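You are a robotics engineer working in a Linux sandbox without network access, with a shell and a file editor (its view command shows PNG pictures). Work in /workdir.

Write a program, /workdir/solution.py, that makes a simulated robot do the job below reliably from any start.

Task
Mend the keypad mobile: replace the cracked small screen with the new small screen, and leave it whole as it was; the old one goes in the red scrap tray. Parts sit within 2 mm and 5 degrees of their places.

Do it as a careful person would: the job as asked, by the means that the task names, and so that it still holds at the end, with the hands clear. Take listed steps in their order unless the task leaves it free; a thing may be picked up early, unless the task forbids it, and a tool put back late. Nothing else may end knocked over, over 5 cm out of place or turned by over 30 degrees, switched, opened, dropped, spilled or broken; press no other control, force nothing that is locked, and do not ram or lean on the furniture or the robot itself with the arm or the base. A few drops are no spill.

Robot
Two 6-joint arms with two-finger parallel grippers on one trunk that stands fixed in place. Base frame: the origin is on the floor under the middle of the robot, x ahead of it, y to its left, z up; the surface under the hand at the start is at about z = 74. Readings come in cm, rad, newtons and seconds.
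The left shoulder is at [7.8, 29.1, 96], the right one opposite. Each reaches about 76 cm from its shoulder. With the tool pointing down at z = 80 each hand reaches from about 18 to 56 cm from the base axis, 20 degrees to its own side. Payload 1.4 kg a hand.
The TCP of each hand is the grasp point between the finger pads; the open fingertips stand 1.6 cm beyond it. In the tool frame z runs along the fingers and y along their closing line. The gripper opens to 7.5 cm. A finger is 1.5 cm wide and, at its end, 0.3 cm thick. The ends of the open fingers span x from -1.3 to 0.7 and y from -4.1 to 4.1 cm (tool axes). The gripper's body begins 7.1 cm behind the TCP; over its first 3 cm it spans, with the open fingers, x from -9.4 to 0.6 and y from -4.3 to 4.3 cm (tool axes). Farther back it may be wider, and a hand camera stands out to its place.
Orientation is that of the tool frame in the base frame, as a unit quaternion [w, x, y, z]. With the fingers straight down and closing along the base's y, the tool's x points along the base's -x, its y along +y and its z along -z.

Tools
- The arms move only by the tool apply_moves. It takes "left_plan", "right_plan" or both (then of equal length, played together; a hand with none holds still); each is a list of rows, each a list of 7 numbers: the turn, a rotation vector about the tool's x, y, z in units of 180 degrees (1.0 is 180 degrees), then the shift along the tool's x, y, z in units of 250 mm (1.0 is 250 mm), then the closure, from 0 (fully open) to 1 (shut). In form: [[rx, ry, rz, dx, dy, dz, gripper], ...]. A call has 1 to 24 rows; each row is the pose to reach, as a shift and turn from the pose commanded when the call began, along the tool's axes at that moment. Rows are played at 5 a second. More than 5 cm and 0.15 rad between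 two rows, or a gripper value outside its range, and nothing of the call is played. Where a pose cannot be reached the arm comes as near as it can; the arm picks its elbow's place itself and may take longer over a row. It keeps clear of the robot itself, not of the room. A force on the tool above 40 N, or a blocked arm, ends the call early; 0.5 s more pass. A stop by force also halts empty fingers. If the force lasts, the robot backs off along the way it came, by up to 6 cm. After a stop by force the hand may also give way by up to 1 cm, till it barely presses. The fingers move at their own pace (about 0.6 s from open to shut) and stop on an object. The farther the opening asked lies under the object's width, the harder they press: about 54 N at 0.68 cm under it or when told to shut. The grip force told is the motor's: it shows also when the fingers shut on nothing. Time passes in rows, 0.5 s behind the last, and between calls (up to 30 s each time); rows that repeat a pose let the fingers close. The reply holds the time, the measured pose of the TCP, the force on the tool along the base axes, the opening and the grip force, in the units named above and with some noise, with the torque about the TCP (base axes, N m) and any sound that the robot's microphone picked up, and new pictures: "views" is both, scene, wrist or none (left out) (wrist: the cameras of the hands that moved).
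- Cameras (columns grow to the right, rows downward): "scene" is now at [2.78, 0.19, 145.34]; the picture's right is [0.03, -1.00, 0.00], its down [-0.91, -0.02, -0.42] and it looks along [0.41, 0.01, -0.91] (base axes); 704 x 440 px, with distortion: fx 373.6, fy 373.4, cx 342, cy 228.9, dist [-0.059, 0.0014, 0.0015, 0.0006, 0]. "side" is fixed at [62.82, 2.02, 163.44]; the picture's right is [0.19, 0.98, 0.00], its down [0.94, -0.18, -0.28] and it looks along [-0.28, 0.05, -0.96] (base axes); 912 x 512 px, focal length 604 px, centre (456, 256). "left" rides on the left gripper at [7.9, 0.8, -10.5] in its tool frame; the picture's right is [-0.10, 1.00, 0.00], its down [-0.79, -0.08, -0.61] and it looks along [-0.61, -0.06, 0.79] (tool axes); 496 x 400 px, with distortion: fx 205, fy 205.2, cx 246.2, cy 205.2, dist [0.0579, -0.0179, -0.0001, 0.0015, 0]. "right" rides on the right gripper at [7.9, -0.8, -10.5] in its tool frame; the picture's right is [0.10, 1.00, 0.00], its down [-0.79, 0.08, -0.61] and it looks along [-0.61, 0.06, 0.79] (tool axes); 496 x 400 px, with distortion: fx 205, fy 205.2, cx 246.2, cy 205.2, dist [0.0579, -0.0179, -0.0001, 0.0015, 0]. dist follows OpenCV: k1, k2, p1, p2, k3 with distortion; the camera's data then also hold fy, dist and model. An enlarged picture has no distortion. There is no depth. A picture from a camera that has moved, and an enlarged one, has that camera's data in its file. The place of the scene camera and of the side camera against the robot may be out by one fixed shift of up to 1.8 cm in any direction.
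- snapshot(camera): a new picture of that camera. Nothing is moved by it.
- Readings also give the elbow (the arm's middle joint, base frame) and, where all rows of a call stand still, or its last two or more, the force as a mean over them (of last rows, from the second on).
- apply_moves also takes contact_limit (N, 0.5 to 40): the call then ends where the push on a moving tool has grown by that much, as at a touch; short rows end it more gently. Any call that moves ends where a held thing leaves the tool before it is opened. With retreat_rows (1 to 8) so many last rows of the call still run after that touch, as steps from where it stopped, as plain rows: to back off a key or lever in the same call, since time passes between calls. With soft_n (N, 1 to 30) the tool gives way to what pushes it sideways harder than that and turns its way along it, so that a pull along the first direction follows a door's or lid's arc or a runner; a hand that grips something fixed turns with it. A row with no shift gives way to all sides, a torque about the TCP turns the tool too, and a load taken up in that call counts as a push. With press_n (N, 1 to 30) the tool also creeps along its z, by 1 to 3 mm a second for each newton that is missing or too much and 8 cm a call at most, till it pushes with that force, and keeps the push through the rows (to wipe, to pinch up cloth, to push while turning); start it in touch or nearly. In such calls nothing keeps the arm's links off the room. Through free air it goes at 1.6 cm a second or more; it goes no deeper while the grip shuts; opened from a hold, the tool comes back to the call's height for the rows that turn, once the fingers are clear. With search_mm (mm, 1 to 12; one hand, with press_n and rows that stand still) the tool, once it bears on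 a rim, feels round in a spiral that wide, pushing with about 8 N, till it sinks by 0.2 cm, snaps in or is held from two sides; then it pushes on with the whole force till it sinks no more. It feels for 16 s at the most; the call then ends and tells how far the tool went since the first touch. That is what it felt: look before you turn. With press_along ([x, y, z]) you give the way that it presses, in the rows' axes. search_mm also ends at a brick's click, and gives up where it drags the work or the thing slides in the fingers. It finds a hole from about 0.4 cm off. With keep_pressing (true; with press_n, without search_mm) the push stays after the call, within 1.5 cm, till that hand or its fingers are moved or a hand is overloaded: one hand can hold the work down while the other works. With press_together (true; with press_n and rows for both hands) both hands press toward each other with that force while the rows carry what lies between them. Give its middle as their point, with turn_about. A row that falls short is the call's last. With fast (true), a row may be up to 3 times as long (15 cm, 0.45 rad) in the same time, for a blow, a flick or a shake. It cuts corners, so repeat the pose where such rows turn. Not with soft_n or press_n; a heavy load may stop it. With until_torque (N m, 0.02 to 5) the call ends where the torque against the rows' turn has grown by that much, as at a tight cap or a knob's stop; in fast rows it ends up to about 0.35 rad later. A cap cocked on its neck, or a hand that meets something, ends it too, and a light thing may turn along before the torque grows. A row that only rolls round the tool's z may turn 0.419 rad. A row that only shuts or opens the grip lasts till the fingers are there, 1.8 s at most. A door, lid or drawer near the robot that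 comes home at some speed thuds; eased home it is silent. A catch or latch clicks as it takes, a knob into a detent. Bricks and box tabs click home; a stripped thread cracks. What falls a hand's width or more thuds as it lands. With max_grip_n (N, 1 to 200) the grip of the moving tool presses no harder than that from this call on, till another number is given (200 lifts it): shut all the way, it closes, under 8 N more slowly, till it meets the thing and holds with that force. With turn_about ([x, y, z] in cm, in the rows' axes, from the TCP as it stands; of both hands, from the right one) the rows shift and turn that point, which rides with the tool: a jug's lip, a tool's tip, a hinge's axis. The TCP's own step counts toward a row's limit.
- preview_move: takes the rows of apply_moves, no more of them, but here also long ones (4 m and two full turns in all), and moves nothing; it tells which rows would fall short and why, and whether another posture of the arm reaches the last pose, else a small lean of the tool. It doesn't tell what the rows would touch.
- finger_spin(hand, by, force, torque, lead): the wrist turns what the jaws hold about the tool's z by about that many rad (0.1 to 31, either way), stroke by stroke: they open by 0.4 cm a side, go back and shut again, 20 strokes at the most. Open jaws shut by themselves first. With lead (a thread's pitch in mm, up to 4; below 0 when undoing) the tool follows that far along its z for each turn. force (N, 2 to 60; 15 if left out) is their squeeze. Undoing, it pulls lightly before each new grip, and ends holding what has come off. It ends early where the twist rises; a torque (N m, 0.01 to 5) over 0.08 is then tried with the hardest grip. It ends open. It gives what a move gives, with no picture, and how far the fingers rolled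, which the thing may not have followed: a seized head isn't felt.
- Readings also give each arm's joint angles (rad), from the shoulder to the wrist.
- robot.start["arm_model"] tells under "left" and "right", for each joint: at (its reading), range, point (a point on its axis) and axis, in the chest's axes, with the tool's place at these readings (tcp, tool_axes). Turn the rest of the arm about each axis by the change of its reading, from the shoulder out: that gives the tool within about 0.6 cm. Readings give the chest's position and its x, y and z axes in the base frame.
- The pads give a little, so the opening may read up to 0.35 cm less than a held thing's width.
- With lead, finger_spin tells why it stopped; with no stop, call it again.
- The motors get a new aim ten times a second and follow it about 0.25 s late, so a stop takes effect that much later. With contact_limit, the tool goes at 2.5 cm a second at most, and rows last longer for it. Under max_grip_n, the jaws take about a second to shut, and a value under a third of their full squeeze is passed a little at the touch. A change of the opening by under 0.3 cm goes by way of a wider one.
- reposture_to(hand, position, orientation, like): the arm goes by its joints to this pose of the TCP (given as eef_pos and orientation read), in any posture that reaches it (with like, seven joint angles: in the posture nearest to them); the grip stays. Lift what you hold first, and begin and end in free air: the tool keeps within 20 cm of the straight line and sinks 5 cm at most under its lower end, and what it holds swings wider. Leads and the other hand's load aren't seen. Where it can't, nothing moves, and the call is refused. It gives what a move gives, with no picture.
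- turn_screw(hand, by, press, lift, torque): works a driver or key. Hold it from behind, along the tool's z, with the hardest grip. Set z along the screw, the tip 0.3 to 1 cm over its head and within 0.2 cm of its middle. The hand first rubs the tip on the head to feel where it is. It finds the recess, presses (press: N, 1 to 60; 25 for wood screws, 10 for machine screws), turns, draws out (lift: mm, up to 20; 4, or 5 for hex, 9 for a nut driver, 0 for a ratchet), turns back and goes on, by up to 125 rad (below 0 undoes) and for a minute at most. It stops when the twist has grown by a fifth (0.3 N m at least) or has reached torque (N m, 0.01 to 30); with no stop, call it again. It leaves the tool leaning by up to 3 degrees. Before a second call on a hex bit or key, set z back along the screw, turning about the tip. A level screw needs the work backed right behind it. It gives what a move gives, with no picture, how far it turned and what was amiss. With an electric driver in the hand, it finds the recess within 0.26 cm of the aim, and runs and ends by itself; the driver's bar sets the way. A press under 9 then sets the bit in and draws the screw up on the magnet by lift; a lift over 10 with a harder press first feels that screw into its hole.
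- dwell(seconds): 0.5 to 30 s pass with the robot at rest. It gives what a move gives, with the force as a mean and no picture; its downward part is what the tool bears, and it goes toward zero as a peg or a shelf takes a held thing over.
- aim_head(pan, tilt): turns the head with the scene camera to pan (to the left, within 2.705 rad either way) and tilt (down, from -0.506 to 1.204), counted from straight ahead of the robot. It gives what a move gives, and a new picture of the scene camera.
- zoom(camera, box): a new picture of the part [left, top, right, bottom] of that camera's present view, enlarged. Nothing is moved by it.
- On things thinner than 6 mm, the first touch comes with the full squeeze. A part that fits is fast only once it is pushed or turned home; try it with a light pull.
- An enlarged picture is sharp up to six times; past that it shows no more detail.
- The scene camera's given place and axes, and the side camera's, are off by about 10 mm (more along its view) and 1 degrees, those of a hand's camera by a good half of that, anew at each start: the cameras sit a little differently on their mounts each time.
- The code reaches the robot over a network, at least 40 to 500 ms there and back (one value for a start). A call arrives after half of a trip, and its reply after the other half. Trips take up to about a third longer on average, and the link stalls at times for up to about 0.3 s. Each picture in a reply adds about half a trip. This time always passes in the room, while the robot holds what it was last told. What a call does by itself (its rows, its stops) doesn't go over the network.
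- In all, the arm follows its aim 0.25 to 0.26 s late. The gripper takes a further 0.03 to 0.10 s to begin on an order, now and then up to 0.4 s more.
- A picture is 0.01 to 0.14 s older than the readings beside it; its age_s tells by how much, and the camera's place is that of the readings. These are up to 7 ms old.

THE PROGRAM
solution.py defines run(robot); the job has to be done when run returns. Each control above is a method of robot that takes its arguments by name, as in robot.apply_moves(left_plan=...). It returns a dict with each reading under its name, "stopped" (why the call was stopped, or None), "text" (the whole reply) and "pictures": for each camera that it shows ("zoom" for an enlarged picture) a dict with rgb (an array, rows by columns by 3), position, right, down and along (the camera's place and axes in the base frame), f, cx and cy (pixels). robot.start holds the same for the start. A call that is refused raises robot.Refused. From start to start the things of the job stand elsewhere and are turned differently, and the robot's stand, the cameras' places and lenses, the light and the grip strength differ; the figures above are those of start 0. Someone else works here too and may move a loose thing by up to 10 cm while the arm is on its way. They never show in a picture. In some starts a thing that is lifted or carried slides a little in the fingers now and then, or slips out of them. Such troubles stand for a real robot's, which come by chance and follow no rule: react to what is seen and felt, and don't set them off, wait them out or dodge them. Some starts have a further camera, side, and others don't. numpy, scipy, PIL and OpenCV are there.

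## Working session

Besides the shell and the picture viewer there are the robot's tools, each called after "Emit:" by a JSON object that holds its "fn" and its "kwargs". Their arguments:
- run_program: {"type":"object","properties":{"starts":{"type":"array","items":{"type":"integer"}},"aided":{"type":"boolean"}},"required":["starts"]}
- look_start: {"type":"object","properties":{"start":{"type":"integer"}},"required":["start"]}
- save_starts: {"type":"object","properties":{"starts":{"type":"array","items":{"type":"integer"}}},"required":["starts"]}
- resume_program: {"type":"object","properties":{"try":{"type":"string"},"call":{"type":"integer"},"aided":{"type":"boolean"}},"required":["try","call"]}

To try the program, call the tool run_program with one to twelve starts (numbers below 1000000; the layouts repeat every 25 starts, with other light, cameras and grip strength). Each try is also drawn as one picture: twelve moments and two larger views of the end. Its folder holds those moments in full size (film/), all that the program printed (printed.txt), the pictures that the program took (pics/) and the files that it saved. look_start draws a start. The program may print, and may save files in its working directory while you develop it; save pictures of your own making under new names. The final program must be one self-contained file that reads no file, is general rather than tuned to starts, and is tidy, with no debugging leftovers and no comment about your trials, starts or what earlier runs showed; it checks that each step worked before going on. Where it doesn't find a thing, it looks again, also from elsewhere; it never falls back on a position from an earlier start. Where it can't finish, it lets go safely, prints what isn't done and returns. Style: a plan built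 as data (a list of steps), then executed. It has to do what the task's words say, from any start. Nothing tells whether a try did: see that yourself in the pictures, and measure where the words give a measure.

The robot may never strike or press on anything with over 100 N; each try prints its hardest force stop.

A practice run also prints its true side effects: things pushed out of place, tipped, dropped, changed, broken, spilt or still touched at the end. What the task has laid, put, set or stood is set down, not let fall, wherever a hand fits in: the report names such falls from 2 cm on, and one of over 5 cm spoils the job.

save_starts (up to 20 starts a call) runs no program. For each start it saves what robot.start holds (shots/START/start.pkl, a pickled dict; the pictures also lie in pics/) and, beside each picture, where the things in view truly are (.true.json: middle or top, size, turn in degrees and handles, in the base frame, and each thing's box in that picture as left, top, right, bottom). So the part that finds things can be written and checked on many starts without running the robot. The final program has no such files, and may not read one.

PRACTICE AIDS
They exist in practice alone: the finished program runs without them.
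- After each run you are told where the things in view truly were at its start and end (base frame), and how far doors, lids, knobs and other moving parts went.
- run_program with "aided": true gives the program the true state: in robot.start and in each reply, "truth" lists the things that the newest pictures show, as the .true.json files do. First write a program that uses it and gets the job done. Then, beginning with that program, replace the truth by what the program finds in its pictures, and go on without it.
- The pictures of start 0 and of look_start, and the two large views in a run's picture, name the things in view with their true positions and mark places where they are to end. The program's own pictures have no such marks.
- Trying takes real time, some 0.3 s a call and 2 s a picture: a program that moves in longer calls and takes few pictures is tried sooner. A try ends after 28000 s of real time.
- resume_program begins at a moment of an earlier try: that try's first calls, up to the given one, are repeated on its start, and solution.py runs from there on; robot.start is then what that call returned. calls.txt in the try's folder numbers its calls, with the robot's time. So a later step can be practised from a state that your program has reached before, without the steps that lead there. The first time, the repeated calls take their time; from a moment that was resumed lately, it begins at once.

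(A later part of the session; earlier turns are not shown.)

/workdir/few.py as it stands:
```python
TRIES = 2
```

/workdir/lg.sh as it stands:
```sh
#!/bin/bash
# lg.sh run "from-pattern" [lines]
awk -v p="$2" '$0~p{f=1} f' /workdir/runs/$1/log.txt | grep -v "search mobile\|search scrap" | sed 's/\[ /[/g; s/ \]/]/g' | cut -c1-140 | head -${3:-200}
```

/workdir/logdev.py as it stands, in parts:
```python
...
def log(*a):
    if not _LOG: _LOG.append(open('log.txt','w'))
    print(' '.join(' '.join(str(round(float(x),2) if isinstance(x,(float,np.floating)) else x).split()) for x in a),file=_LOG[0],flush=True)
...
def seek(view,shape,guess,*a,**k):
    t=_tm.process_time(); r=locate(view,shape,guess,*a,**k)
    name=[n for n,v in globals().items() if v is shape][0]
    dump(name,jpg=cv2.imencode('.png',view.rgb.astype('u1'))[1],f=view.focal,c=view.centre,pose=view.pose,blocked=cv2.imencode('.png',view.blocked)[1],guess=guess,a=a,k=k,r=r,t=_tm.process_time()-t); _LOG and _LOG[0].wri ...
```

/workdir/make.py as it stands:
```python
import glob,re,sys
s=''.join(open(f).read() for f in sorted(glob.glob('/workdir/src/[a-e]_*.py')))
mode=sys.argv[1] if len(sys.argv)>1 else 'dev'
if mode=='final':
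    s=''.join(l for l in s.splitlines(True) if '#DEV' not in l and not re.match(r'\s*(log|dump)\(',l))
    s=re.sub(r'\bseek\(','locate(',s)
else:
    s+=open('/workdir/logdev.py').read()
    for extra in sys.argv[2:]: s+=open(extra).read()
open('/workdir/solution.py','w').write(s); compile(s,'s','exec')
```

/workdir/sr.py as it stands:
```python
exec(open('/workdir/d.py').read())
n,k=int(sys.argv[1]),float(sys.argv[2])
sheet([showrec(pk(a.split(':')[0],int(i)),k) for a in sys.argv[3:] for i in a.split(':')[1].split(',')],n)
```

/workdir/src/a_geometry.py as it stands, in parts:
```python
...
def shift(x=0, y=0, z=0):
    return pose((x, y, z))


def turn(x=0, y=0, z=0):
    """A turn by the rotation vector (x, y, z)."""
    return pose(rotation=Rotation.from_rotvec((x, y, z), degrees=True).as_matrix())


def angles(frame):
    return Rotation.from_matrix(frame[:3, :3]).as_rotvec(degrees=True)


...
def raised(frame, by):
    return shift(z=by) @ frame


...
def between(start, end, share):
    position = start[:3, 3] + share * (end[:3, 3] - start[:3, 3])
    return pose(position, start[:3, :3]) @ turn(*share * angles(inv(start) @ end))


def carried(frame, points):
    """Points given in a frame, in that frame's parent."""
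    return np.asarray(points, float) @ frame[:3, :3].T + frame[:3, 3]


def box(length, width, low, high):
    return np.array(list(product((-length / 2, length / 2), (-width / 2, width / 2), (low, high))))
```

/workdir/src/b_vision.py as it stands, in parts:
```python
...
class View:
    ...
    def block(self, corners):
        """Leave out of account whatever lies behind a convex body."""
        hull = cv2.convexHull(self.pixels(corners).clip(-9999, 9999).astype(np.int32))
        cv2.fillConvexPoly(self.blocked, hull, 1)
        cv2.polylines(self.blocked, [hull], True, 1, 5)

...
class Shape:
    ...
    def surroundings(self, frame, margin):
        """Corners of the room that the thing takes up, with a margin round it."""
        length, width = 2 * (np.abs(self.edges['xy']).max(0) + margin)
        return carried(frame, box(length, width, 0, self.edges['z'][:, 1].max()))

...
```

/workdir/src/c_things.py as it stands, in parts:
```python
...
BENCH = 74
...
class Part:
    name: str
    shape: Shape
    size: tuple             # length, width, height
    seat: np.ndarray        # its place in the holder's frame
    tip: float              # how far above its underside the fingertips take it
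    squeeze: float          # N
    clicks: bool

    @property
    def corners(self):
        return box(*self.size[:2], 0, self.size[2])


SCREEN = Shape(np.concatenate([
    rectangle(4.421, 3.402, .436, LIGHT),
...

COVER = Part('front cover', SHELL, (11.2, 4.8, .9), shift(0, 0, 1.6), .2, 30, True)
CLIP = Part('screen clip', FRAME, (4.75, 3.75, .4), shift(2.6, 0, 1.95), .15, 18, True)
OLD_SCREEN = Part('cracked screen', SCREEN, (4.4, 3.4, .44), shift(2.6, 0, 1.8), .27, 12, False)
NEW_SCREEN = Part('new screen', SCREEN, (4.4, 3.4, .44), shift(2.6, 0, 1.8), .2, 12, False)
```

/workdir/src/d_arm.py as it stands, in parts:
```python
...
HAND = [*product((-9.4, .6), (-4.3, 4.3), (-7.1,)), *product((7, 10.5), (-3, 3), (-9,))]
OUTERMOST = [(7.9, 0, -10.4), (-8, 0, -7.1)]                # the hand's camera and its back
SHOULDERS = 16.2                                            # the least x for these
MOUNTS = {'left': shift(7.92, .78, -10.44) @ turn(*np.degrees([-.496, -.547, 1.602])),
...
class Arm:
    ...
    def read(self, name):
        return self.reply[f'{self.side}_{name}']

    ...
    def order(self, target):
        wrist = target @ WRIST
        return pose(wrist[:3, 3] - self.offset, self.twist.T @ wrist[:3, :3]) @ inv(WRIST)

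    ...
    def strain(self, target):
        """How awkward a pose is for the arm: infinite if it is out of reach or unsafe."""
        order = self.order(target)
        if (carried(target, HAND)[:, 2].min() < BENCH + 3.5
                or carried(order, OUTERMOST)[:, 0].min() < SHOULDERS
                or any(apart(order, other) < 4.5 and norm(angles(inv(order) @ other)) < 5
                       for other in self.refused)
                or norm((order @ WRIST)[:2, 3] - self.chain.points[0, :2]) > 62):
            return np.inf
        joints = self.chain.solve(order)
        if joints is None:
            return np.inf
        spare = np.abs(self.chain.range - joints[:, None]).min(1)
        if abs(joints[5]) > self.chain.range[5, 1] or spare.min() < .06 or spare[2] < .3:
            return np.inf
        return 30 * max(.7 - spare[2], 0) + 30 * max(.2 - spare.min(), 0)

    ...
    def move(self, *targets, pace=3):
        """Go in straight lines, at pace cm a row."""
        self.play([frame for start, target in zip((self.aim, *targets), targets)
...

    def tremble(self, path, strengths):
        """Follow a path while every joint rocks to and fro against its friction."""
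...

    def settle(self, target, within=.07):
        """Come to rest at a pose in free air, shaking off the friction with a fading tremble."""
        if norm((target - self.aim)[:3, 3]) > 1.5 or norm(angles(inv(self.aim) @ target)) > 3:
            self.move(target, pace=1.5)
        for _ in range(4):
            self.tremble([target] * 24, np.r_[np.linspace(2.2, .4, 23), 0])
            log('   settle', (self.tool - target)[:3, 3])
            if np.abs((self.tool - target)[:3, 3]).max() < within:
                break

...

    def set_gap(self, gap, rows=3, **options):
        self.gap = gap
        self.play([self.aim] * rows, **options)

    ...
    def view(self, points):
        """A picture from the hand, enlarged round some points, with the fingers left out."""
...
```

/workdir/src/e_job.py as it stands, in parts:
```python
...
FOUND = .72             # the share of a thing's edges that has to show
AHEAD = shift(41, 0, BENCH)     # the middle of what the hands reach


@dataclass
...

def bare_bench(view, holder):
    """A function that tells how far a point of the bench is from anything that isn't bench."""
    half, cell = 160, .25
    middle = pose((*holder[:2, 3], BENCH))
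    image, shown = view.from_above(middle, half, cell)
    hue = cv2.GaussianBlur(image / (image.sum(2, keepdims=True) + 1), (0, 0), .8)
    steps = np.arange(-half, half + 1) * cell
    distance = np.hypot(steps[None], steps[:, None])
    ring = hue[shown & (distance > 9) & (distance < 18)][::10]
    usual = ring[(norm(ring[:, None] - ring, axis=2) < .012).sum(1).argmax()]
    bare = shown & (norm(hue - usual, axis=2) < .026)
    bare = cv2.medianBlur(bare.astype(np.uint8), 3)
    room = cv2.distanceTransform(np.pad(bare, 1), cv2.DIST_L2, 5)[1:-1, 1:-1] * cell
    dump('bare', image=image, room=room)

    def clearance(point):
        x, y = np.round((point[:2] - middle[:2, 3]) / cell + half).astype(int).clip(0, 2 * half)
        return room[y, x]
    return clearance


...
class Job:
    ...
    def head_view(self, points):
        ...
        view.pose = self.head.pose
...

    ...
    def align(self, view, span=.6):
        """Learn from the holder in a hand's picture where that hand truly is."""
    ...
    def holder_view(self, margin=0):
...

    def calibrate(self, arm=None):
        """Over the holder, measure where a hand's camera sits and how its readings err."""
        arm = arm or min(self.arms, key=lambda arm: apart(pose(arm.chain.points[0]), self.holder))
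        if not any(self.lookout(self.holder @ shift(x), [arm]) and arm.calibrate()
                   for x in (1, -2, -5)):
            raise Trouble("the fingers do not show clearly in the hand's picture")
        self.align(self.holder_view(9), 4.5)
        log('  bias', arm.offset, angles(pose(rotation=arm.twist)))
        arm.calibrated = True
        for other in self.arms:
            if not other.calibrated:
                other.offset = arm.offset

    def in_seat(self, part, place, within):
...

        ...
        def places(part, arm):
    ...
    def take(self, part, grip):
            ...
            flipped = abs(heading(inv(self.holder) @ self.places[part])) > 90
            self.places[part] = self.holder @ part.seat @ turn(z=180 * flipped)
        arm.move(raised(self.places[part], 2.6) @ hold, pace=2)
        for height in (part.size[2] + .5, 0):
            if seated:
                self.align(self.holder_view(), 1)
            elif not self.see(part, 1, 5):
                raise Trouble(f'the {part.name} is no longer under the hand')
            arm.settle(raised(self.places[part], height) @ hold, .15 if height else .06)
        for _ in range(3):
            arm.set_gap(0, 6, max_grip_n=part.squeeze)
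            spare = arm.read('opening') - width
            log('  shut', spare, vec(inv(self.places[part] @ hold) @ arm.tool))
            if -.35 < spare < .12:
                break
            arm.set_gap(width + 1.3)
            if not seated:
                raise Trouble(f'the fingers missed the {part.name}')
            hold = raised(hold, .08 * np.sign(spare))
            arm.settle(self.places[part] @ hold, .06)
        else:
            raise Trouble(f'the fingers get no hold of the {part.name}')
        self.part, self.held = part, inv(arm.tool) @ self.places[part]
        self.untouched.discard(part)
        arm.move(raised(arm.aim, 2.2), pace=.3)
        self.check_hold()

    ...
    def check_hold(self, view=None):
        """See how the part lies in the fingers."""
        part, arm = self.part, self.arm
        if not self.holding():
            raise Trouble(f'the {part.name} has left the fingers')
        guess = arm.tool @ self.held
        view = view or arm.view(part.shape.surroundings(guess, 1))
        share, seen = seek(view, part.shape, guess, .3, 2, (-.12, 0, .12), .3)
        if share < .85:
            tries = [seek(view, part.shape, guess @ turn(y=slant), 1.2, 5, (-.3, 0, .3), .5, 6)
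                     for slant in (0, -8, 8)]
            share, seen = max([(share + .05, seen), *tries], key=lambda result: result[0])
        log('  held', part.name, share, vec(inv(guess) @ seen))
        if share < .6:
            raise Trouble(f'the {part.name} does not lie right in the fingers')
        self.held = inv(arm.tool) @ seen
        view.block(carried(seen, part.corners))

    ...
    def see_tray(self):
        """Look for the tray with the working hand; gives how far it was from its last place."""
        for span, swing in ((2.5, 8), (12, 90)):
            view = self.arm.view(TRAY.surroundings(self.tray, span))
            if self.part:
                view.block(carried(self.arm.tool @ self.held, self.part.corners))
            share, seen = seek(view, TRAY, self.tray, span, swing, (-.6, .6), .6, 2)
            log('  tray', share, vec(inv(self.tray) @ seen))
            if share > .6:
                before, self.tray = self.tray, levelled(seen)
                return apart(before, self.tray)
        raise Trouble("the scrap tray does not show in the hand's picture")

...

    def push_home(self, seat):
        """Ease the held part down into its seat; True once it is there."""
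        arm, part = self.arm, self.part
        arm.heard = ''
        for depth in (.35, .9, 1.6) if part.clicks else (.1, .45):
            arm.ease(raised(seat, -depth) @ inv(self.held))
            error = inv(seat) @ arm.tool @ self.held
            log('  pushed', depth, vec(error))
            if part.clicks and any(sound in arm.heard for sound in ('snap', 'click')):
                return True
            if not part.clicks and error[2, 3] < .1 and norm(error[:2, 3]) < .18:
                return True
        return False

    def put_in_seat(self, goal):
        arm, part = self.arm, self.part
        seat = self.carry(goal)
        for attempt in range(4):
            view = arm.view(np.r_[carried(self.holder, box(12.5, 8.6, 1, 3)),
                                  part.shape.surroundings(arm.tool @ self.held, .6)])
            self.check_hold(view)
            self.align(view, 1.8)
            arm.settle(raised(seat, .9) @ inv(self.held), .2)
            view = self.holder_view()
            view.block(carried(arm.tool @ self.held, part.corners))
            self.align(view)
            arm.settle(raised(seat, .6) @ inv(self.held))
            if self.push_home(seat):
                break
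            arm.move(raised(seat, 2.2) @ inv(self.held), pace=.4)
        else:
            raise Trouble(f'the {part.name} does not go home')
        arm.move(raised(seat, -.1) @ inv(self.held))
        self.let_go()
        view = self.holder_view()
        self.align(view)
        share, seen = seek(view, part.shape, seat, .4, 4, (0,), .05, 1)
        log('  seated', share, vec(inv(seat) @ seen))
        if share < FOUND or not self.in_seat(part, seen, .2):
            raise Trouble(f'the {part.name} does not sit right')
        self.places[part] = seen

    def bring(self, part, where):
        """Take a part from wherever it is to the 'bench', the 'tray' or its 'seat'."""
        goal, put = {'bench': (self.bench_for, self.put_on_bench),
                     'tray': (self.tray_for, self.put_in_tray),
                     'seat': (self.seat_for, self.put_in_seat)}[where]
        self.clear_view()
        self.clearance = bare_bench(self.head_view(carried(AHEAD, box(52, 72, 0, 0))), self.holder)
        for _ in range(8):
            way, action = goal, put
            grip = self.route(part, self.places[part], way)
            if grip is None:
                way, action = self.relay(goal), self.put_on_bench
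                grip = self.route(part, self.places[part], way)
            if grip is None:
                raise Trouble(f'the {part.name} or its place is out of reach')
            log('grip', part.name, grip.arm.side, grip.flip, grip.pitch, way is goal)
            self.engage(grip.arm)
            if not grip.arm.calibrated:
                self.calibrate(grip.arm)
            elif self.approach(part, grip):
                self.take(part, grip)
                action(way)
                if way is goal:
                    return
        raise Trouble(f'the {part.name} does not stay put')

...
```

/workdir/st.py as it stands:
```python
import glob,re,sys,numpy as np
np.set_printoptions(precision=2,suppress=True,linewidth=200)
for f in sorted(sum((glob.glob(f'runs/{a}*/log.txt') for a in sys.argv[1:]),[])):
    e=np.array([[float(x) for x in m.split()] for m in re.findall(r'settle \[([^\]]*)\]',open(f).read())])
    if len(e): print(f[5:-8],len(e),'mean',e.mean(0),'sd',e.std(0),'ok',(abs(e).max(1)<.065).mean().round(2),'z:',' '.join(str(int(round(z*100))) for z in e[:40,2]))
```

```bash
cd /workdir && cat > ed.py <<'EOF'
def edit(name,*pairs):
    p='/workdir/src/'+name; s=open(p).read()
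    for a,b in zip(pairs[::2],pairs[1::2]):
        if isinstance(a,tuple):
            i=s.index(a[0]); j=s.index(a[1],i+1); s=s[:i]+b+s[j:]
        else:
            assert s.count(a)==1,(s.count(a),a); s=s.replace(a,b)
    open(p,'w').write(s)
EOF
python3 - <<'EOF'
exec(open('/workdir/ed.py').read())
edit('d_arm.py',
("    def settle(self","    def set_gap"),'''    def settle(self, target, within):
        """Come to rest within (x, y, z) of a pose, shaking off friction with a fading tremble."""
        if norm((target - self.aim)[:3, 3]) > 1.5 or norm(angles(inv(self.aim) @ target)) > 3:
            self.move(target, pace=1.5)
        trail = np.zeros(3)
        for count in range(8):
            strengths = np.r_[np.linspace(2.2 + .1 * count, .4, 23), 0] * (-1) ** count
            self.tremble([target @ shift(*-trail)] * 24, strengths)
            miss = (inv(target) @ self.tool)[:3, 3]
            log('   settle', (self.tool - target)[:3, 3])
            if (np.abs(miss) < within).all():
                break
            trail = (trail + .3 * miss).clip(-.15, .15)

    def ease(self, target, circle=0):
        """Go slowly to a pose close by, trembling slightly, and in circles if asked."""
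        start, path = self.aim, []
        for i, size in enumerate(np.r_[1:4, np.full(14, 4), np.linspace(4, 0, 7)] / 4):
            aside = circle * size * np.array([np.cos(i * np.pi / 4.5), np.sin(i * np.pi / 4.5)])
            path.append(shift(*aside) @ between(start, target, min((i + 1) / 10, 1)))
        self.tremble(path, np.r_[np.full(10, 1.4), np.linspace(1.4, .4, 13), 0])
        log('   ease', (self.tool - target)[:3, 3], self.read('force'))

''',
"SHOULDERS = 16.2 ","SHOULDERS = 17.2 ",
"        return 30 * max(.7 - spare[2], 0) + 30 * max(.2 - spare.min(), 0)",
"        return (30 * max(.7 - spare[2], 0) + 30 * max(.2 - spare.min(), 0)\n                + 6 * max(1 - ahead, 0))",
"        order = self.order(target)\n        if (carried(target, HAND)[:, 2].min() < BENCH + 3.5\n                or carried(order, OUTERMOST)[:, 0].min() < SHOULDERS\n",
"        order = self.order(target)\n        ahead = carried(order, OUTERMOST)[:, 0].min() - SHOULDERS\n        if (ahead < 0 or carried(target, HAND)[:, 2].min() < BENCH + 3.5\n")
edit('c_things.py',
'''    clicks: bool

    @property
    def corners(self):
        return box(*self.size[:2], 0, self.size[2])
''','''    clicks: bool
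    bars: tuple = ()        # (length, width, x, y) of its pieces, if it has a large hole

    def mask(self, view, place):
        """Leave what the part hides at a place out of a view."""
        for length, width, x, y in self.bars or [(*self.size[:2], 0, 0)]:
            view.block(carried(place @ shift(x, y), box(length, width, 0, self.size[2])))
''',
"shift(0, 0, 1.6), .2, 30, True)","shift(0, 0, 1.6), .2, 30, True,\n             ((6.1, 4.8, 2.55, 0), (.9, 4.8, -5.15, 0), (11.2, .5, 0, 2.15), (11.2, .5, 0, -2.15)))",
"shift(2.6, 0, 1.8), .2, 12, False)","shift(2.6, 0, 1.8), .23, 12, False)")
edit('e_job.py',
"def bare_bench(view, holder):","def bare_bench(view, holder, parts):",
"    bare = cv2.medianBlur(bare.astype(np.uint8), 3)\n",
'''    bare = cv2.medianBlur(bare.astype(np.uint8), 3)
    for corners in parts:
        cells = (corners[:, :2] - middle[:2, 3]) / cell + half
        cv2.fillConvexPoly(bare, cv2.convexHull(cells.astype(np.int32)), 0)
''',
"        self.clearance = bare_bench(self.head_view(carried(AHEAD, box(52, 72, 0, 0))), self.holder)\n",
'''        self.clearance = bare_bench(
            self.head_view(carried(AHEAD, box(52, 72, 0, 0))), self.holder,
            [other.shape.surroundings(place, .3) for other, place in self.places.items()])
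''',
"self.align(self.holder_view(9), 4.5)","self.align(self.holder_view(12), 6)",
"arm.settle(raised(self.places[part], height) @ hold, .15 if height else .06)","arm.settle(raised(self.places[part], height) @ hold, .25 if height else GRIPPING)",
"arm.settle(self.places[part] @ hold, .06)","arm.settle(self.places[part] @ hold, GRIPPING)",
"AHEAD = shift(41, 0, BENCH)     # the middle of what the hands reach\n","AHEAD = shift(41, 0, BENCH)     # the middle of what the hands reach\nGRIPPING = .15, .1, .06         # how nearly the tool has to stand at its pose to grip\n",
("        share, seen = seek(view, part.shape, guess, .3, 2, (-.12","        log('  held'"),
'''        share, seen = seek(view, part.shape, guess, .2, 1, (0,), .04, 1)
        if share < .8:
            tries = [seek(view, part.shape, guess @ turn(y=slant), 1.2, 5, (-.3, 0, .3), .5, 6)
                     for slant in (0, -8, 8)]
            share, seen = max([(share + .15, seen), *tries], key=lambda result: result[0])
''',
"        view.block(carried(seen, part.corners))","        part.mask(view, seen)",
"                view.block(carried(self.arm.tool @ self.held, self.part.corners))","                self.part.mask(view, self.arm.tool @ self.held)",
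"            view.block(carried(arm.tool @ self.held, part.corners))","            part.mask(view, arm.tool @ self.held)",
("    def push_home(self","    def put_in_seat"),'''    def push_home(self, seat):
        """Ease the held part down into its seat, feeling round for it; True once it is there."""
        arm, part = self.arm, self.part
        arm.heard = ''
        pushes = ((.35, 0), (.7, .25), (1.4, .35)) if part.clicks else ((.1, 0), (.3, .25), (.3, .4))
        for depth, circle in pushes:
            arm.ease(raised(seat, -depth) @ inv(self.held), circle)
            error = (inv(seat) @ arm.tool @ self.held)[:3, 3]
            log('  pushed', depth, error)
            if part.clicks and any(sound in arm.heard for sound in ('snap', 'click')):
                return True
            if not part.clicks and error[2] < .06 and norm(error[:2]) < .18:
                return True
        return not part.clicks and error[2] < .25 and norm(error[:2]) < .25

''',
"arm.settle(raised(seat, .9) @ inv(self.held), .2)","arm.settle(raised(seat, .9) @ inv(self.held), .3)",
"arm.settle(raised(seat, .6) @ inv(self.held))","arm.settle(raised(seat, .6) @ inv(self.held), (.08, .08, .25))",
"seek(view, part.shape, seat, .4, 4, (0,), .05, 1)","seek(view, part.shape, seat, .4, 4, (0,), .1, 2)",
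"not self.in_seat(part, seen, .2)","not self.in_seat(part, seen, .15)",
)
EOF
echo "TRIES = 3" > few.py; python3 make.py dev few.py
```

```text
(no output)
```

Emit:
{"fn": "run_program", "kwargs": {"starts": [114,200,202,203,215,219,221,208]}}

```text
start 114: the program ran to its end; ended at 534 s after 240 calls; force stops 0; side effects: none; picture: runs/017_start114/film.png
truly, at the start (base frame, cm): keypad middle [41.2, -0.5, 76.2], turned -90.0 degrees; new small screen middle [32.0, 13.6, 75.2], turned -90.0 degrees; front cover middle [43.8, -0.5, 76.0], turned -90.0 degrees; cracked small screen middle [46.4, -0.5, 76.0], turned -90.0 degrees; scrap top [43.8, -13.5, 74.4], turned -90.0 degrees; vibration motor middle [33.1, 26.0, 75.2], turned -93.0 degrees; earpiece middle [38.1, 26.0, 75.2], turned -87.0 degrees; parts mat middle [40.8, 13.7, 74.5], turned -90.0 degrees; charging port board middle [43.3, 26.0, 75.2], turned -93.0 degrees; red scrap tray middle [43.8, -13.5, 75.1], turned -90.0 degrees; fingerprint sensor plate middle [48.5, 26.0, 75.0], turned -92.0 degrees; parts mat middle [43.3, 30.0, 74.5], turned -90.0 degrees; slotted speaker mesh middle [33.7, 34.2, 75.1], turned -90.0 degrees; loudspeaker middle [39.3, 34.2, 75.2], turned -87.0 degrees; twin camera middle [44.9, 34.2, 75.3], turned -94.0 degrees; small main board middle [53.9, 26.0, 75.2], turned -88.0 degrees
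truly, at the end (base frame, cm): keypad middle [41.2, -0.5, 76.2], turned -90.0 degrees; new small screen middle [46.4, -0.5, 76.0], turned -90.0 degrees; screen clip middle [46.4, -0.5, 76.1], turned -90.0 degrees; front cover middle [43.8, -0.5, 76.0], turned -90.0 degrees; cracked small screen middle [42.2, -14.3, 74.6], turned -90.0 degrees; scrap top [43.8, -13.5, 74.4], turned -90.0 degrees; slotted speaker mesh middle [33.7, 34.2, 75.1], turned -90.0 degrees; loudspeaker middle [39.3, 34.2, 75.2], turned -87.0 degrees; vibration motor middle [33.1, 26.0, 75.2], turned -93.0 degrees; earpiece middle [38.1, 26.0, 75.2], turned -87.0 degrees; twin camera middle [44.9, 34.2, 75.3], turned -94.0 degrees; parts mat middle [43.3, 30.0, 74.5], turned -90.0 degrees; charging port board middle [43.3, 26.0, 75.2], turned -93.0 degrees; fingerprint sensor plate middle [48.5, 26.0, 75.0], turned -92.0 degrees; compact battery middle [52.3, 34.2, 75.3], turned -92.0 degrees; small main board middle [53.9, 26.0, 75.2], turned -88.0 degrees
Trouble: stopped in row 6 (left hand): the held thing left the tool; the commanded pose is now the measured one

start 200: the program ran to its end; ended at 459 s after 207 calls; force stops 0; side effects: none; picture: runs/017_start200/film.png
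truly, at the start (base frame, cm): keypad middle [36.6, 7.6, 76.2], turned -45.0 degrees; new small screen middle [20.9, 10.1, 75.2], turned -41.0 degrees; front cover middle [38.4, 9.4, 76.0], turned -45.0 degrees; cracked small screen middle [40.2, 11.2, 76.0], turned -45.0 degrees; scrap top [47.6, 0.2, 74.4], turned -45.0 degrees; fingerprint sensor plate middle [23.0, 31.5, 75.0], turned -47.0 degrees; small main board middle [26.8, 35.3, 75.2], turned -43.0 degrees; charging port board middle [19.3, 27.8, 75.2], turned -48.0 degrees; parts mat middle [26.7, 16.7, 74.5], turned -41.0 degrees; earpiece middle [15.6, 24.1, 75.2], turned -42.0 degrees; parts mat middle [16.5, 30.6, 74.5], turned -45.0 degrees; compact battery middle [19.9, 39.9, 75.3], turned -47.0 degrees; red scrap tray middle [47.6, 0.2, 75.1], turned -45.0 degrees; leaflet middle [63.7, 30.4, 87.3], turned -41.0 degrees; leaflet middle [25.9, 64.1, 87.3], turned -45.0 degrees
truly, at the end (base frame, cm): keypad middle [36.6, 7.6, 76.2], turned -45.0 degrees; new small screen middle [40.2, 11.2, 76.0], turned -45.0 degrees; screen clip middle [40.2, 11.2, 76.1], turned -45.0 degrees; front cover middle [38.4, 9.4, 76.0], turned -45.0 degrees; cracked small screen middle [46.8, 0.3, 74.6], turned -25.0 degrees; scrap top [47.6, 0.2, 74.4], turned -45.0 degrees; small main board middle [26.8, 35.3, 75.2], turned -43.0 degrees; compact battery middle [19.9, 39.9, 75.3], turned -47.0 degrees; fingerprint sensor plate middle [23.0, 31.5, 75.0], turned -47.0 degrees; charging port board middle [19.3, 27.8, 75.2], turned -48.0 degrees; leaflet middle [25.9, 64.1, 87.3], turned -45.0 degrees; parts mat middle [16.5, 30.6, 74.5], turned -45.0 degrees; parts mat middle [26.7, 16.7, 74.5], turned -41.0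 degrees; leaflet middle [63.7, 30.4, 87.3], turned -41.0 degrees

start 202: the program ran to its end; ended at 513 s after 225 calls; force stops 0; side effects: none; picture: runs/017_start202/film.png
truly, at the start (base frame, cm): keypad middle [40.1, 4.0, 76.2], turned -45.0 degrees; new small screen middle [22.8, 3.7, 75.2], turned -36.0 degrees; front cover middle [41.9, 5.9, 76.0], turned -45.0 degrees; cracked small screen middle [43.8, 7.7, 76.0], turned -45.0 degrees; scrap top [51.1, -3.3, 74.4], turned -45.0 degrees; parts mat middle [28.1, 10.8, 74.5], turned -36.0 degrees; fingerprint sensor plate middle [26.5, 27.9, 75.0], turned -47.0 degrees; charging port board middle [22.8, 24.2, 75.2], turned -48.0 degrees; small main board middle [30.3, 31.7, 75.2], turned -43.0 degrees; parts mat middle [20.0, 27.1, 74.5], turned -45.0 degrees; twin camera middle [18.2, 31.2, 75.3], turned -49.0 degrees; red scrap tray middle [51.1, -3.3, 75.1], turned -45.0 degrees; compact battery middle [23.4, 36.4, 75.3], turned -47.0 degrees; leaflet middle [63.6, 30.6, 87.3], turned -50.0 degrees; leaflet middle [29.5, 60.6, 87.3], turned -45.0 degrees
truly, at the end (base frame, cm): keypad middle [40.1, 4.0, 76.2], turned -45.0 degrees; new small screen middle [43.8, 7.7, 76.0], turned -45.0 degrees; screen clip middle [43.8, 7.7, 76.1], turned -45.0 degrees; front cover middle [41.9, 5.9, 76.0], turned -45.0 degrees; cracked small screen middle [50.4, -3.4, 74.6], turned -25.0 degrees; scrap top [51.2, -3.4, 74.4], turned -45.0 degrees; leaflet middle [29.5, 60.6, 87.3], turned -45.0 degrees; compact battery middle [23.4, 36.4, 75.3], turned -47.0 degrees; small main board middle [30.3, 31.7, 75.2], turned -43.0 degrees; fingerprint sensor plate middle [26.5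, 27.9, 75.0], turned -47.0 degrees; twin camera middle [18.2, 31.2, 75.3], turned -49.0 degrees; parts mat middle [20.0, 27.1, 74.5], turned -45.0 degrees; charging port board middle [22.8, 24.2, 75.2], turned -48.0 degrees; earpiece middle [19.2, 20.6, 75.2], turned -42.0 degrees; leaflet middle [63.6, 30.6, 87.3], turned -50.0 degrees; parts mat middle [28.1, 10.8, 74.5], turned -36.0 degrees

start 203: the program ran to its end; ended at 567 s after 212 calls; force stops 0; side effects: none; picture: runs/017_start203/film.png
truly, at the start (base frame, cm): keypad middle [43.6, 0.5, 76.2], turned -45.0 degrees; new small screen middle [29.5, 3.9, 75.2], turned -44.0 degrees; front cover middle [45.5, 2.3, 76.0], turned -45.0 degrees; cracked small screen middle [47.3, 4.2, 76.0], turned -45.0 degrees; scrap top [54.7, -6.9, 74.4], turned -45.0 degrees; charging port board middle [26.4, 20.7, 75.2], turned -48.0 degrees; earpiece middle [22.7, 17.0, 75.2], turned -42.0 degrees; parts mat middle [35.6, 10.2, 74.5], turned -44.0 degrees; fingerprint sensor plate middle [30.1, 24.4, 75.0], turned -47.0 degrees; vibration motor middle [19.2, 13.5, 75.2], turned -48.0 degrees; parts mat middle [23.6, 23.5, 74.5], turned -45.0 degrees; small main board middle [33.9, 28.2, 75.2], turned -43.0 degrees; loudspeaker middle [17.8, 23.7, 75.2], turned -42.0 degrees; twin camera middle [21.7, 27.6, 75.3], turned -49.0 degrees; compact battery middle [26.9, 32.9, 75.3], turned -47.0 degrees; red scrap tray middle [54.7, -6.9, 75.1], turned -45.0 degrees
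truly, at the end (base frame, cm): keypad middle [43.6, 0.5, 76.2], turned -45.0 degrees; new small screen middle [47.3, 4.1, 76.0], turned -45.0 degrees; screen clip middle [47.3, 4.2, 76.1], turned -45.0 degrees; front cover middle [45.5, 2.3, 76.0], turned -45.0 degrees; cracked small screen middle [54.0, -6.9, 74.6], turned -45.0 degrees; scrap top [54.7, -6.9, 74.4], turned -45.0 degrees; compact battery middle [26.9, 32.9, 75.3], turned -47.0 degrees; leaflet middle [33.0, 57.0, 87.3], turned -45.0 degrees; small main board middle [33.9, 28.2, 75.2], turned -43.0 degrees; twin camera middle [21.7, 27.6, 75.3], turned -49.0 degrees; fingerprint sensor plate middle [30.1, 24.4, 75.0], turned -47.0 degrees; parts mat middle [23.6, 23.5, 74.5], turned -45.0 degrees; charging port board middle [26.4, 20.7, 75.2], turned -48.0 degrees; earpiece middle [22.7, 17.0, 75.2], turned -42.0 degrees; vibration motor middle [19.2, 13.5, 75.2], turned -48.0 degrees; parts mat middle [35.6, 10.2, 74.5], turned -44.0 degrees

start 215: the program ran to its end; ended at 627 s after 327 calls; force stops 0; side effects: none; picture: runs/017_start215/film.png
truly, at the start (base frame, cm): keypad middle [43.6, 7.6, 76.2], turned -45.0 degrees; new small screen middle [26.4, 6.6, 75.2], turned -40.0 degrees; front cover middle [45.5, 9.4, 76.0], turned -45.0 degrees; cracked small screen middle [47.3, 11.2, 76.0], turned -45.0 degrees; scrap top [54.7, 0.2, 74.4], turned -45.0 degrees; earpiece middle [22.7, 24.1, 75.2], turned -42.0 degrees; vibration motor middle [19.2, 20.6, 75.2], turned -48.0 degrees; charging port board middle [26.4, 27.8, 75.2], turned -48.0 degrees; parts mat middle [32.0, 13.3, 74.5], turned -40.0 degrees; fingerprint sensor plate middle [30.1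, 31.5, 75.0], turned -47.0 degrees; parts mat middle [23.6, 30.6, 74.5], turned -45.0 degrees; loudspeaker middle [17.8, 30.8, 75.2], turned -42.0 degrees; twin camera middle [21.7, 34.7, 75.3], turned -49.0 degrees; small main board middle [33.9, 35.3, 75.2], turned -43.0 degrees; compact battery middle [26.9, 39.9, 75.3], turned -47.0 degrees; red scrap tray middle [54.7, 0.2, 75.1], turned -45.0 degrees
truly, at the end (base frame, cm): keypad middle [43.6, 7.6, 76.2], turned -45.0 degrees; new small screen middle [47.4, 11.2, 76.0], turned -45.0 degrees; screen clip middle [47.3, 11.2, 76.1], turned -45.0 degrees; front cover middle [45.5, 9.4, 76.0], turned -45.0 degrees; cracked small screen middle [54.0, 0.3, 74.6], turned -50.0 degrees; scrap top [54.7, 0.2, 74.4], turned -45.0 degrees; compact battery middle [26.9, 39.9, 75.3], turned -47.0 degrees; small main board middle [33.9, 35.3, 75.2], turned -43.0 degrees; fingerprint sensor plate middle [30.1, 31.5, 75.0], turned -47.0 degrees; twin camera middle [21.7, 34.7, 75.3], turned -49.0 degrees; charging port board middle [26.4, 27.8, 75.2], turned -48.0 degrees; parts mat middle [23.6, 30.6, 74.5], turned -45.0 degrees; loudspeaker middle [17.8, 30.8, 75.2], turned -42.0 degrees; earpiece middle [22.7, 24.1, 75.2], turned -42.0 degrees; leaflet middle [33.0, 64.1, 87.3], turned -45.0 degrees; vibration motor middle [19.2, 20.6, 75.2], turned -48.0 degrees
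Trouble: stopped in row 8 (left hand): the held thing left the tool; the commanded pose is now the measured one
Trouble: the scrap tray does not show in the hand's picture
Trouble: the screen clip is no longer under the hand

start 219: the program ran to its end; ended at 512 s after 210 calls; force stops 0; side effects: none; picture: runs/017_start219/film.png
truly, at the start (base frame, cm): keypad middle [50.7, 7.6, 76.2], turned -45.0 degrees; new small screen middle [34.3, 10.6, 75.2], turned -46.0 degrees; front cover middle [52.5, 9.4, 76.0], turned -45.0 degrees; cracked small screen middle [54.4, 11.2, 76.0], turned -45.0 degrees; scrap top [61.7, 0.2, 74.4], turned -45.0 degrees; vibration motor middle [26.2, 20.6, 75.2], turned -48.0 degrees; earpiece middle [29.8, 24.1, 75.2], turned -42.0 degrees; charging port board middle [33.5, 27.8, 75.2], turned -48.0 degrees; slotted speaker mesh middle [20.9, 26.8, 75.1], turned -45.0 degrees; parts mat middle [40.7, 16.6, 74.5], turned -46.0 degrees; loudspeaker middle [24.8, 30.8, 75.2], turned -42.0 degrees; parts mat middle [30.6, 30.6, 74.5], turned -45.0 degrees; fingerprint sensor plate middle [37.1, 31.5, 75.0], turned -47.0 degrees; twin camera middle [28.8, 34.7, 75.3], turned -49.0 degrees; small main board middle [40.9, 35.3, 75.2], turned -43.0 degrees; compact battery middle [34.0, 39.9, 75.3], turned -47.0 degrees
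truly, at the end (base frame, cm): keypad middle [50.7, 7.6, 76.2], turned -45.0 degrees; new small screen middle [54.4, 11.2, 76.0], turned -45.0 degrees; screen clip middle [54.4, 11.2, 76.1], turned -45.0 degrees; front cover middle [52.5, 9.4, 76.0], turned -45.0 degrees; cracked small screen middle [61.0, 0.0, 74.6], turned -45.0 degrees; scrap top [61.9, 0.1, 74.4], turned -45.0 degrees; twin camera middle [28.8, 34.7, 75.3], turned -49.0 degrees; compact battery middle [34.0, 39.9, 75.3], turned -47.0 degrees; loudspeaker middle [24.8, 30.8, 75.2], turned -42.0 degrees; parts mat middle [30.6, 30.6, 74.5], turned -45.0 degrees; fingerprint sensor plate middle [37.1, 31.5, 75.0], turned -47.0 degrees; charging port board middle [33.5, 27.8, 75.2], turned -48.0 degrees; small main board middle [40.9, 35.3, 75.2], turned -43.0 degrees; slotted speaker mesh middle [20.9, 26.8, 75.1], turned -45.0 degrees; earpiece middle [29.8, 24.1, 75.2], turned -42.0 degrees; vibration motor middle [26.2, 20.6, 75.2], turned -48.0 degrees

start 221: the program ran to its end; ended at 444 s after 201 calls; force stops 0; side effects: none; picture: runs/017_start221/film.png
truly, at the start (base frame, cm): keypad middle [46.2, -5.5, 76.2], turned -90.0 degrees; new small screen middle [34.0, 9.3, 75.2], turned -97.0 degrees; front cover middle [48.8, -5.5, 76.0], turned -90.0 degrees; cracked small screen middle [51.4, -5.5, 76.0], turned -90.0 degrees; scrap top [48.8, -18.5, 74.4], turned -90.0 degrees; vibration motor middle [38.1, 21.0, 75.2], turned -93.0 degrees; parts mat middle [42.7, 8.2, 74.5], turned -97.0 degrees; earpiece middle [43.1, 21.0, 75.2], turned -87.0 degrees; charging port board middle [48.3, 21.0, 75.2], turned -93.0 degrees; slotted speaker mesh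 middle [38.7, 29.2, 75.1], turned -90.0 degrees; loudspeaker middle [44.3, 29.2, 75.2], turned -87.0 degrees; red scrap tray middle [48.8, -18.5, 75.1], turned -90.0 degrees; parts mat middle [48.3, 25.0, 74.5], turned -90.0 degrees; fingerprint sensor plate middle [53.5, 21.0, 75.0], turned -92.0 degrees; twin camera middle [49.9, 29.2, 75.3], turned -94.0 degrees; small main board middle [58.9, 21.0, 75.2], turned -88.0 degrees
truly, at the end (base frame, cm): keypad middle [46.2, -5.5, 76.2], turned -90.0 degrees; new small screen middle [51.4, -5.5, 76.0], turned -90.0 degrees; screen clip middle [51.4, -5.5, 76.1], turned -90.0 degrees; front cover middle [48.8, -5.5, 76.0], turned -90.0 degrees; cracked small screen middle [47.3, -19.2, 74.6], turned -90.0 degrees; scrap top [48.8, -18.5, 74.4], turned -90.0 degrees; slotted speaker mesh middle [38.7, 29.2, 75.1], turned -90.0 degrees; loudspeaker middle [44.3, 29.2, 75.2], turned -87.0 degrees; vibration motor middle [38.1, 21.0, 75.2], turned -93.0 degrees; earpiece middle [43.1, 21.0, 75.2], turned -87.0 degrees; twin camera middle [49.9, 29.2, 75.3], turned -94.0 degrees; parts mat middle [48.3, 25.0, 74.5], turned -90.0 degrees; charging port board middle [48.3, 21.0, 75.2], turned -93.0 degrees; red scrap tray middle [48.8, -18.5, 75.1], turned -90.0 degrees; compact battery middle [57.3, 29.2, 75.3], turned -92.0 degrees; fingerprint sensor plate middle [53.5, 21.0, 75.0], turned -92.0 degrees

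start 208: the program ran to its end; ended at 379 s after 173 calls; force stops 0; side effects: none; picture: runs/017_start208/film.png
truly, at the start (base frame, cm): keypad middle [41.2, -0.5, 76.2], turned -90.0 degrees; new small screen middle [33.3, 14.7, 75.2], turned -97.0 degrees; front cover middle [43.8, -0.5, 76.0], turned -90.0 degrees; cracked small screen middle [46.4, -0.5, 76.0], turned -90.0 degrees; scrap top [43.8, -13.5, 74.4], turned -90.0 degrees; parts mat middle [42.0, 13.7, 74.5], turned -97.0 degrees; red scrap tray middle [43.8, -13.5, 75.1], turned -90.0 degrees; vibration motor middle [33.1, 26.0, 75.2], turned -93.0 degrees; earpiece middle [38.1, 26.0, 75.2], turned -87.0 degrees; charging port board middle [43.3, 26.0, 75.2], turned -93.0 degrees; fingerprint sensor plate middle [48.5, 26.0, 75.0], turned -92.0 degrees; slotted speaker mesh middle [33.7, 34.2, 75.1], turned -90.0 degrees; parts mat middle [43.3, 30.0, 74.5], turned -90.0 degrees; loudspeaker middle [39.3, 34.2, 75.2], turned -87.0 degrees; twin camera middle [44.9, 34.2, 75.3], turned -94.0 degrees; small main board middle [53.9, 26.0, 75.2], turned -88.0 degrees
truly, at the end (base frame, cm): keypad middle [41.2, -0.5, 76.2], turned -90.0 degrees; new small screen middle [33.3, 14.7, 75.2], turned -97.0 degrees; screen clip middle [41.3, 1.3, 76.4], turned -82.0 degrees; front cover middle [29.8, -0.1, 74.5], turned -90.0 degrees; cracked small screen middle [42.9, 6.5, 74.6], turned -93.0 degrees; scrap top [43.8, -13.5, 74.4], turned -90.0 degrees; slotted speaker mesh middle [33.7, 34.2, 75.1], turned -90.0 degrees; loudspeaker middle [39.3, 34.2, 75.2], turned -87.0 degrees; vibration motor middle [33.1, 26.0, 75.2], turned -93.0 degrees; earpiece middle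 [38.1, 26.0, 75.2], turned -87.0 degrees; twin camera middle [44.9, 34.2, 75.3], turned -94.0 degrees; parts mat middle [43.3, 30.0, 74.5], turned -90.0 degrees; charging port board middle [43.3, 26.0, 75.2], turned -93.0 degrees; fingerprint sensor plate middle [48.5, 26.0, 75.0], turned -92.0 degrees; compact battery middle [52.3, 34.2, 75.3], turned -92.0 degrees; small main board middle [53.9, 26.0, 75.2], turned -88.0 degrees
Trouble: the fingers get no hold of the screen clip
Trouble: stopped in row 8 (right hand): the held thing left the tool; the commanded pose is now the measured one
Trouble: the screen clip was not found
Not done: take off the screen clip; put the cracked screen in the scrap tray; put in the new screen; click on the screen clip; click on the front cover
```

```bash
cd /workdir; ./lg.sh 017_start208 "take off the screen" 60 | grep -v "search screen\|search new"; python3 st.py 017 | cut -c1-100
```

```text
==== take off the screen clip
grip screen clip right 0 7 True
#25 #26 align 0.78 [0.14 -0.24 -0.05 -0.34 0.05 0.17]
#27 align 0.83 [0.01 -0.05 -0.02 -0.04 -0.07 -0.02]
settle [-0.05 0.03 -0.07]
#28 align 0.81 [-0.04 0.08 0.05 0.06 -0.14 0.06]
settle [-0.03 0.04 -0.03]
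shut -3.74 [-0.01 0.02 -0. 0.09 0.03 0.16]
settle [-0.04 -0.01 0.]
shut -3.73 [0.07 0.02 -0.02 -0.03 0.14 0.17]
settle [-0.05 0.01 0.08]
settle [-0.06 0.04 0.1]
settle [-0.06 0.01 0.11]
settle [-0.05 -0.01 0.09]
settle [-0.06 0.01 0.1]
settle [-0.04 -0.01 0.1]
settle [-0.04 -0.01 0.11]
settle [0.07 0.06 -0.08]
shut 0.7 [0.02 0. 0.21 0.08 0.15 0.05]
settle [-0.06 0.1 -0.05]
settle [-0.07 -0.06 -0.18]
settle [0.05 0.01 0.08]
settle [0.02 0.02 0.06]
settle [-0.06 -0.03 -0.1]
settle [0.08 0.03 0.21]
settle [-0. 0.02 0.04]
TROUBLE the fingers get no hold of the screen clip
grip screen clip right 0 7 True
mount [-0.27 0.67 0.36 -0.08 -0.05 -0.39] 0.91
#34 #35 align 0.89 [-0.46 0.34 0.06 0.43 0.1 -0.24]
bias [0.65 -1.59 -0.01] [-2.31 -0.67 -1.74]
grip screen clip right 0 7 True
#36 #37 align 0.79 [-0.06 0.04 0.01 -0.43 0.01 0.51]
#38 align 0.83 [-0.02 -0.03 -0.06 -0.05 0.03 0.04]
settle [-0.09 -0.03 -0.13]
#39 align 0.8 [0.03 -0.04 0.09 0.06 -0.06 -0.08]
settle [-0.06 -0.02 -0.09]
settle [-0.03 -0.05 -0.14]
settle [0.05 -0. 0.02]
shut -0.07 [0. -0.02 0.09 0.11 0.18 0.16]
TROUBLE stopped in row 8 (right hand): the held thing left the tool; the commanded pose is now the measured one
grip screen clip right 0 7 True
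mount [-0.3 0.67 0.41 -0.09 -0.04 -0.38] 0.89
#45 #46 align 0.91 [0.76 -0.56 -0.09 0.44 0.02 -0.51]
bias [-0.06 -0.99 0.04] [-2.34 -0.67 -1.7]
grip screen clip right 0 7 True
#47 #48 see screen clip 0.6 [-0.64 0.79 0.68 -0.98 -1.07 0.08]
#49 #50 see screen clip 0.65 [-5.91 0.64 0.61 0.89 -1.26 -179.74]
017_start114 31 mean [-0.03  0.02 -0.06] sd [0.05 0.05 0.1 ] ok 0.32 z: -6 -13 -15 12 23 -8 8 3 -24 
017_start200 32 mean [-0.   -0.01  0.02] sd [0.05 0.04 0.09] ok 0.31 z: -9 -7 -3 -3 7 -11 7 6 2 4 -2
017_start202 33 mean [-0.01 -0.    0.03] sd [0.06 0.05 0.11] ok 0.36 z: 2 0 -7 -7 1 6 -1 -6 2 3 3 8 
017_start203 34 mean [0.01 0.01 0.01] sd [0.07 0.05 0.11] ok 0.32 z: 0 -8 -14 11 -3 4 -10 -14 4 18 1
017_start208 25 mean [-0.02  0.    0.01] sd [0.05 0.04 0.1 ] ok 0.28 z: -4 7 2 -7 -3 0 8 10 11 9 10 
017_start215 36 mean [-0.01  0.   -0.01] sd [0.06 0.06 0.11] ok 0.36 z: -2 -11 2 -8 -13 2 4 -4 10 -2
017_start219 30 mean [-0.01 -0.    0.  ] sd [0.07 0.05 0.11] ok 0.27 z: 0 3 6 4 -15 8 -16 6 -8 5 -9 
017_start221 21 mean [-0.02 -0.01 -0.01] sd [0.04 0.04 0.06] ok 0.48 z: 10 -10 10 -1 7 -1 2 -1 -5 -6
```

View /workdir/runs/017_start208/film.png

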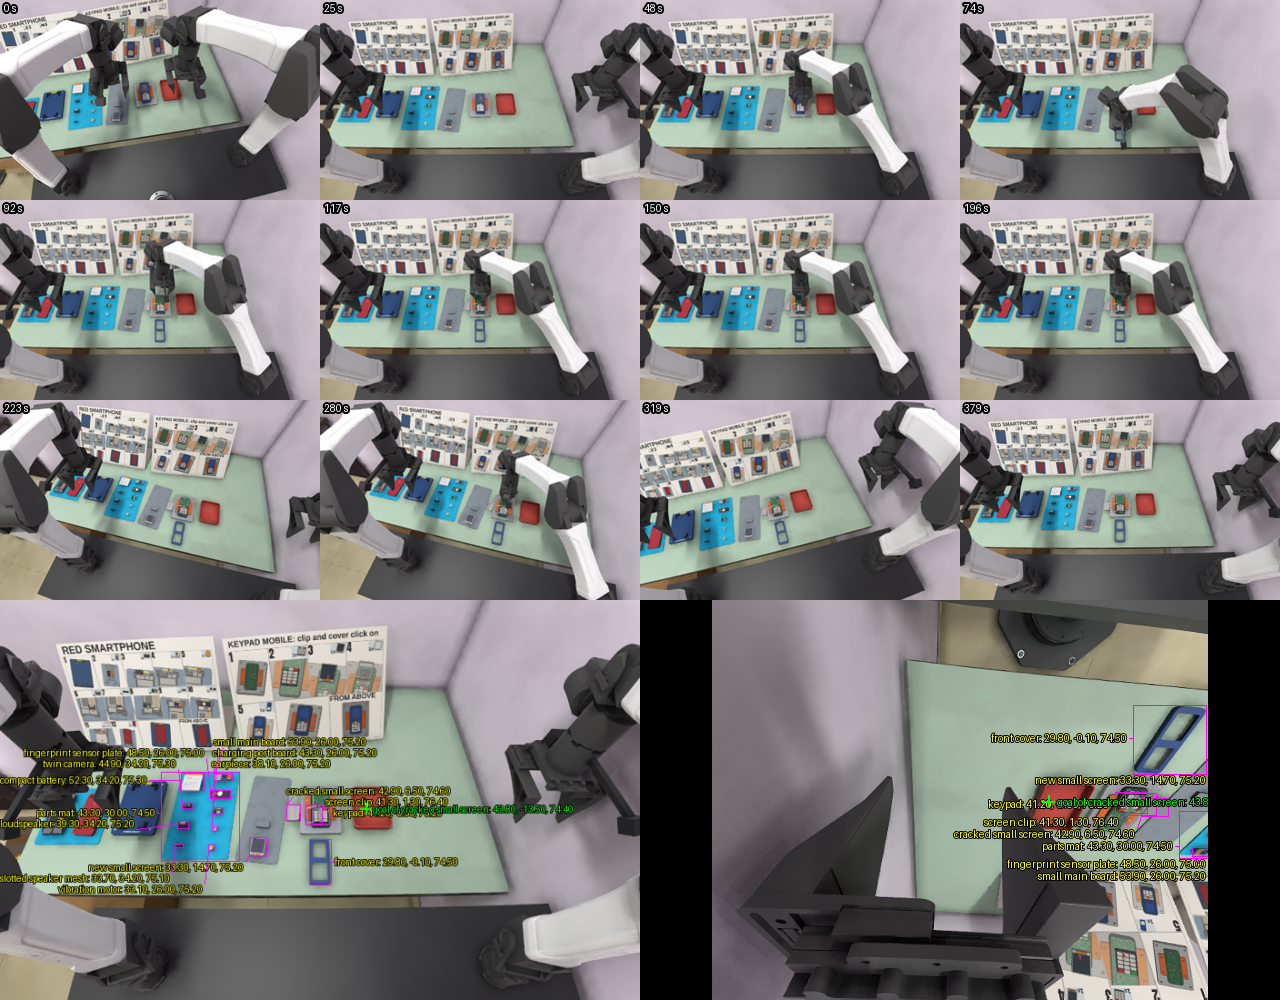

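```bash
cd /workdir && python3 sr.py 4 0.95 017_start208:20,21,26,28,35,39,47,50 ; ./lg.sh 017_start208 "take off the front" 16
```

```text
==== take off the front cover
grip front cover right 0 0 True
#13 #14 align 0.86 [-0.01 0.09 0.05 -0.12 0.08 0.01]
#15 align 0.95 [0.01 0.04 -0.02 0.08 -0.12 0.03]
settle [-0.04 -0.05 -0.04]
#16 align 0.95 [-0.02 0.04 0.05 0.05 -0.13 0.04]
settle [0.09 -0. 0.07]
settle [-0. -0.04 0.02]
shut -0.01 [0.09 -0.03 0.21 -0.09 0.19 0.2]
#17 held front cover 0.94 [0.02 -0.02 0.01 0.13 -0.11 -0.02]
carry [30. -2. 74. 0. 0. 0.37]
heard pop, pop
#18 #19 #20 #21 held front cover 0.96 [0.15 0. -0.01 0.18 8.53 0.07]
touch -0.6 [1.57 1.54 1.33 1.02 0.76 0.44 0.2 0.2 0.17] [-1.3, -2.5, 6.1]
#22 #23 see front cover 0.97 [0.08 -0.01 -0.22 -0.6 0.32 -0.25]
==== take off the screen clip
```

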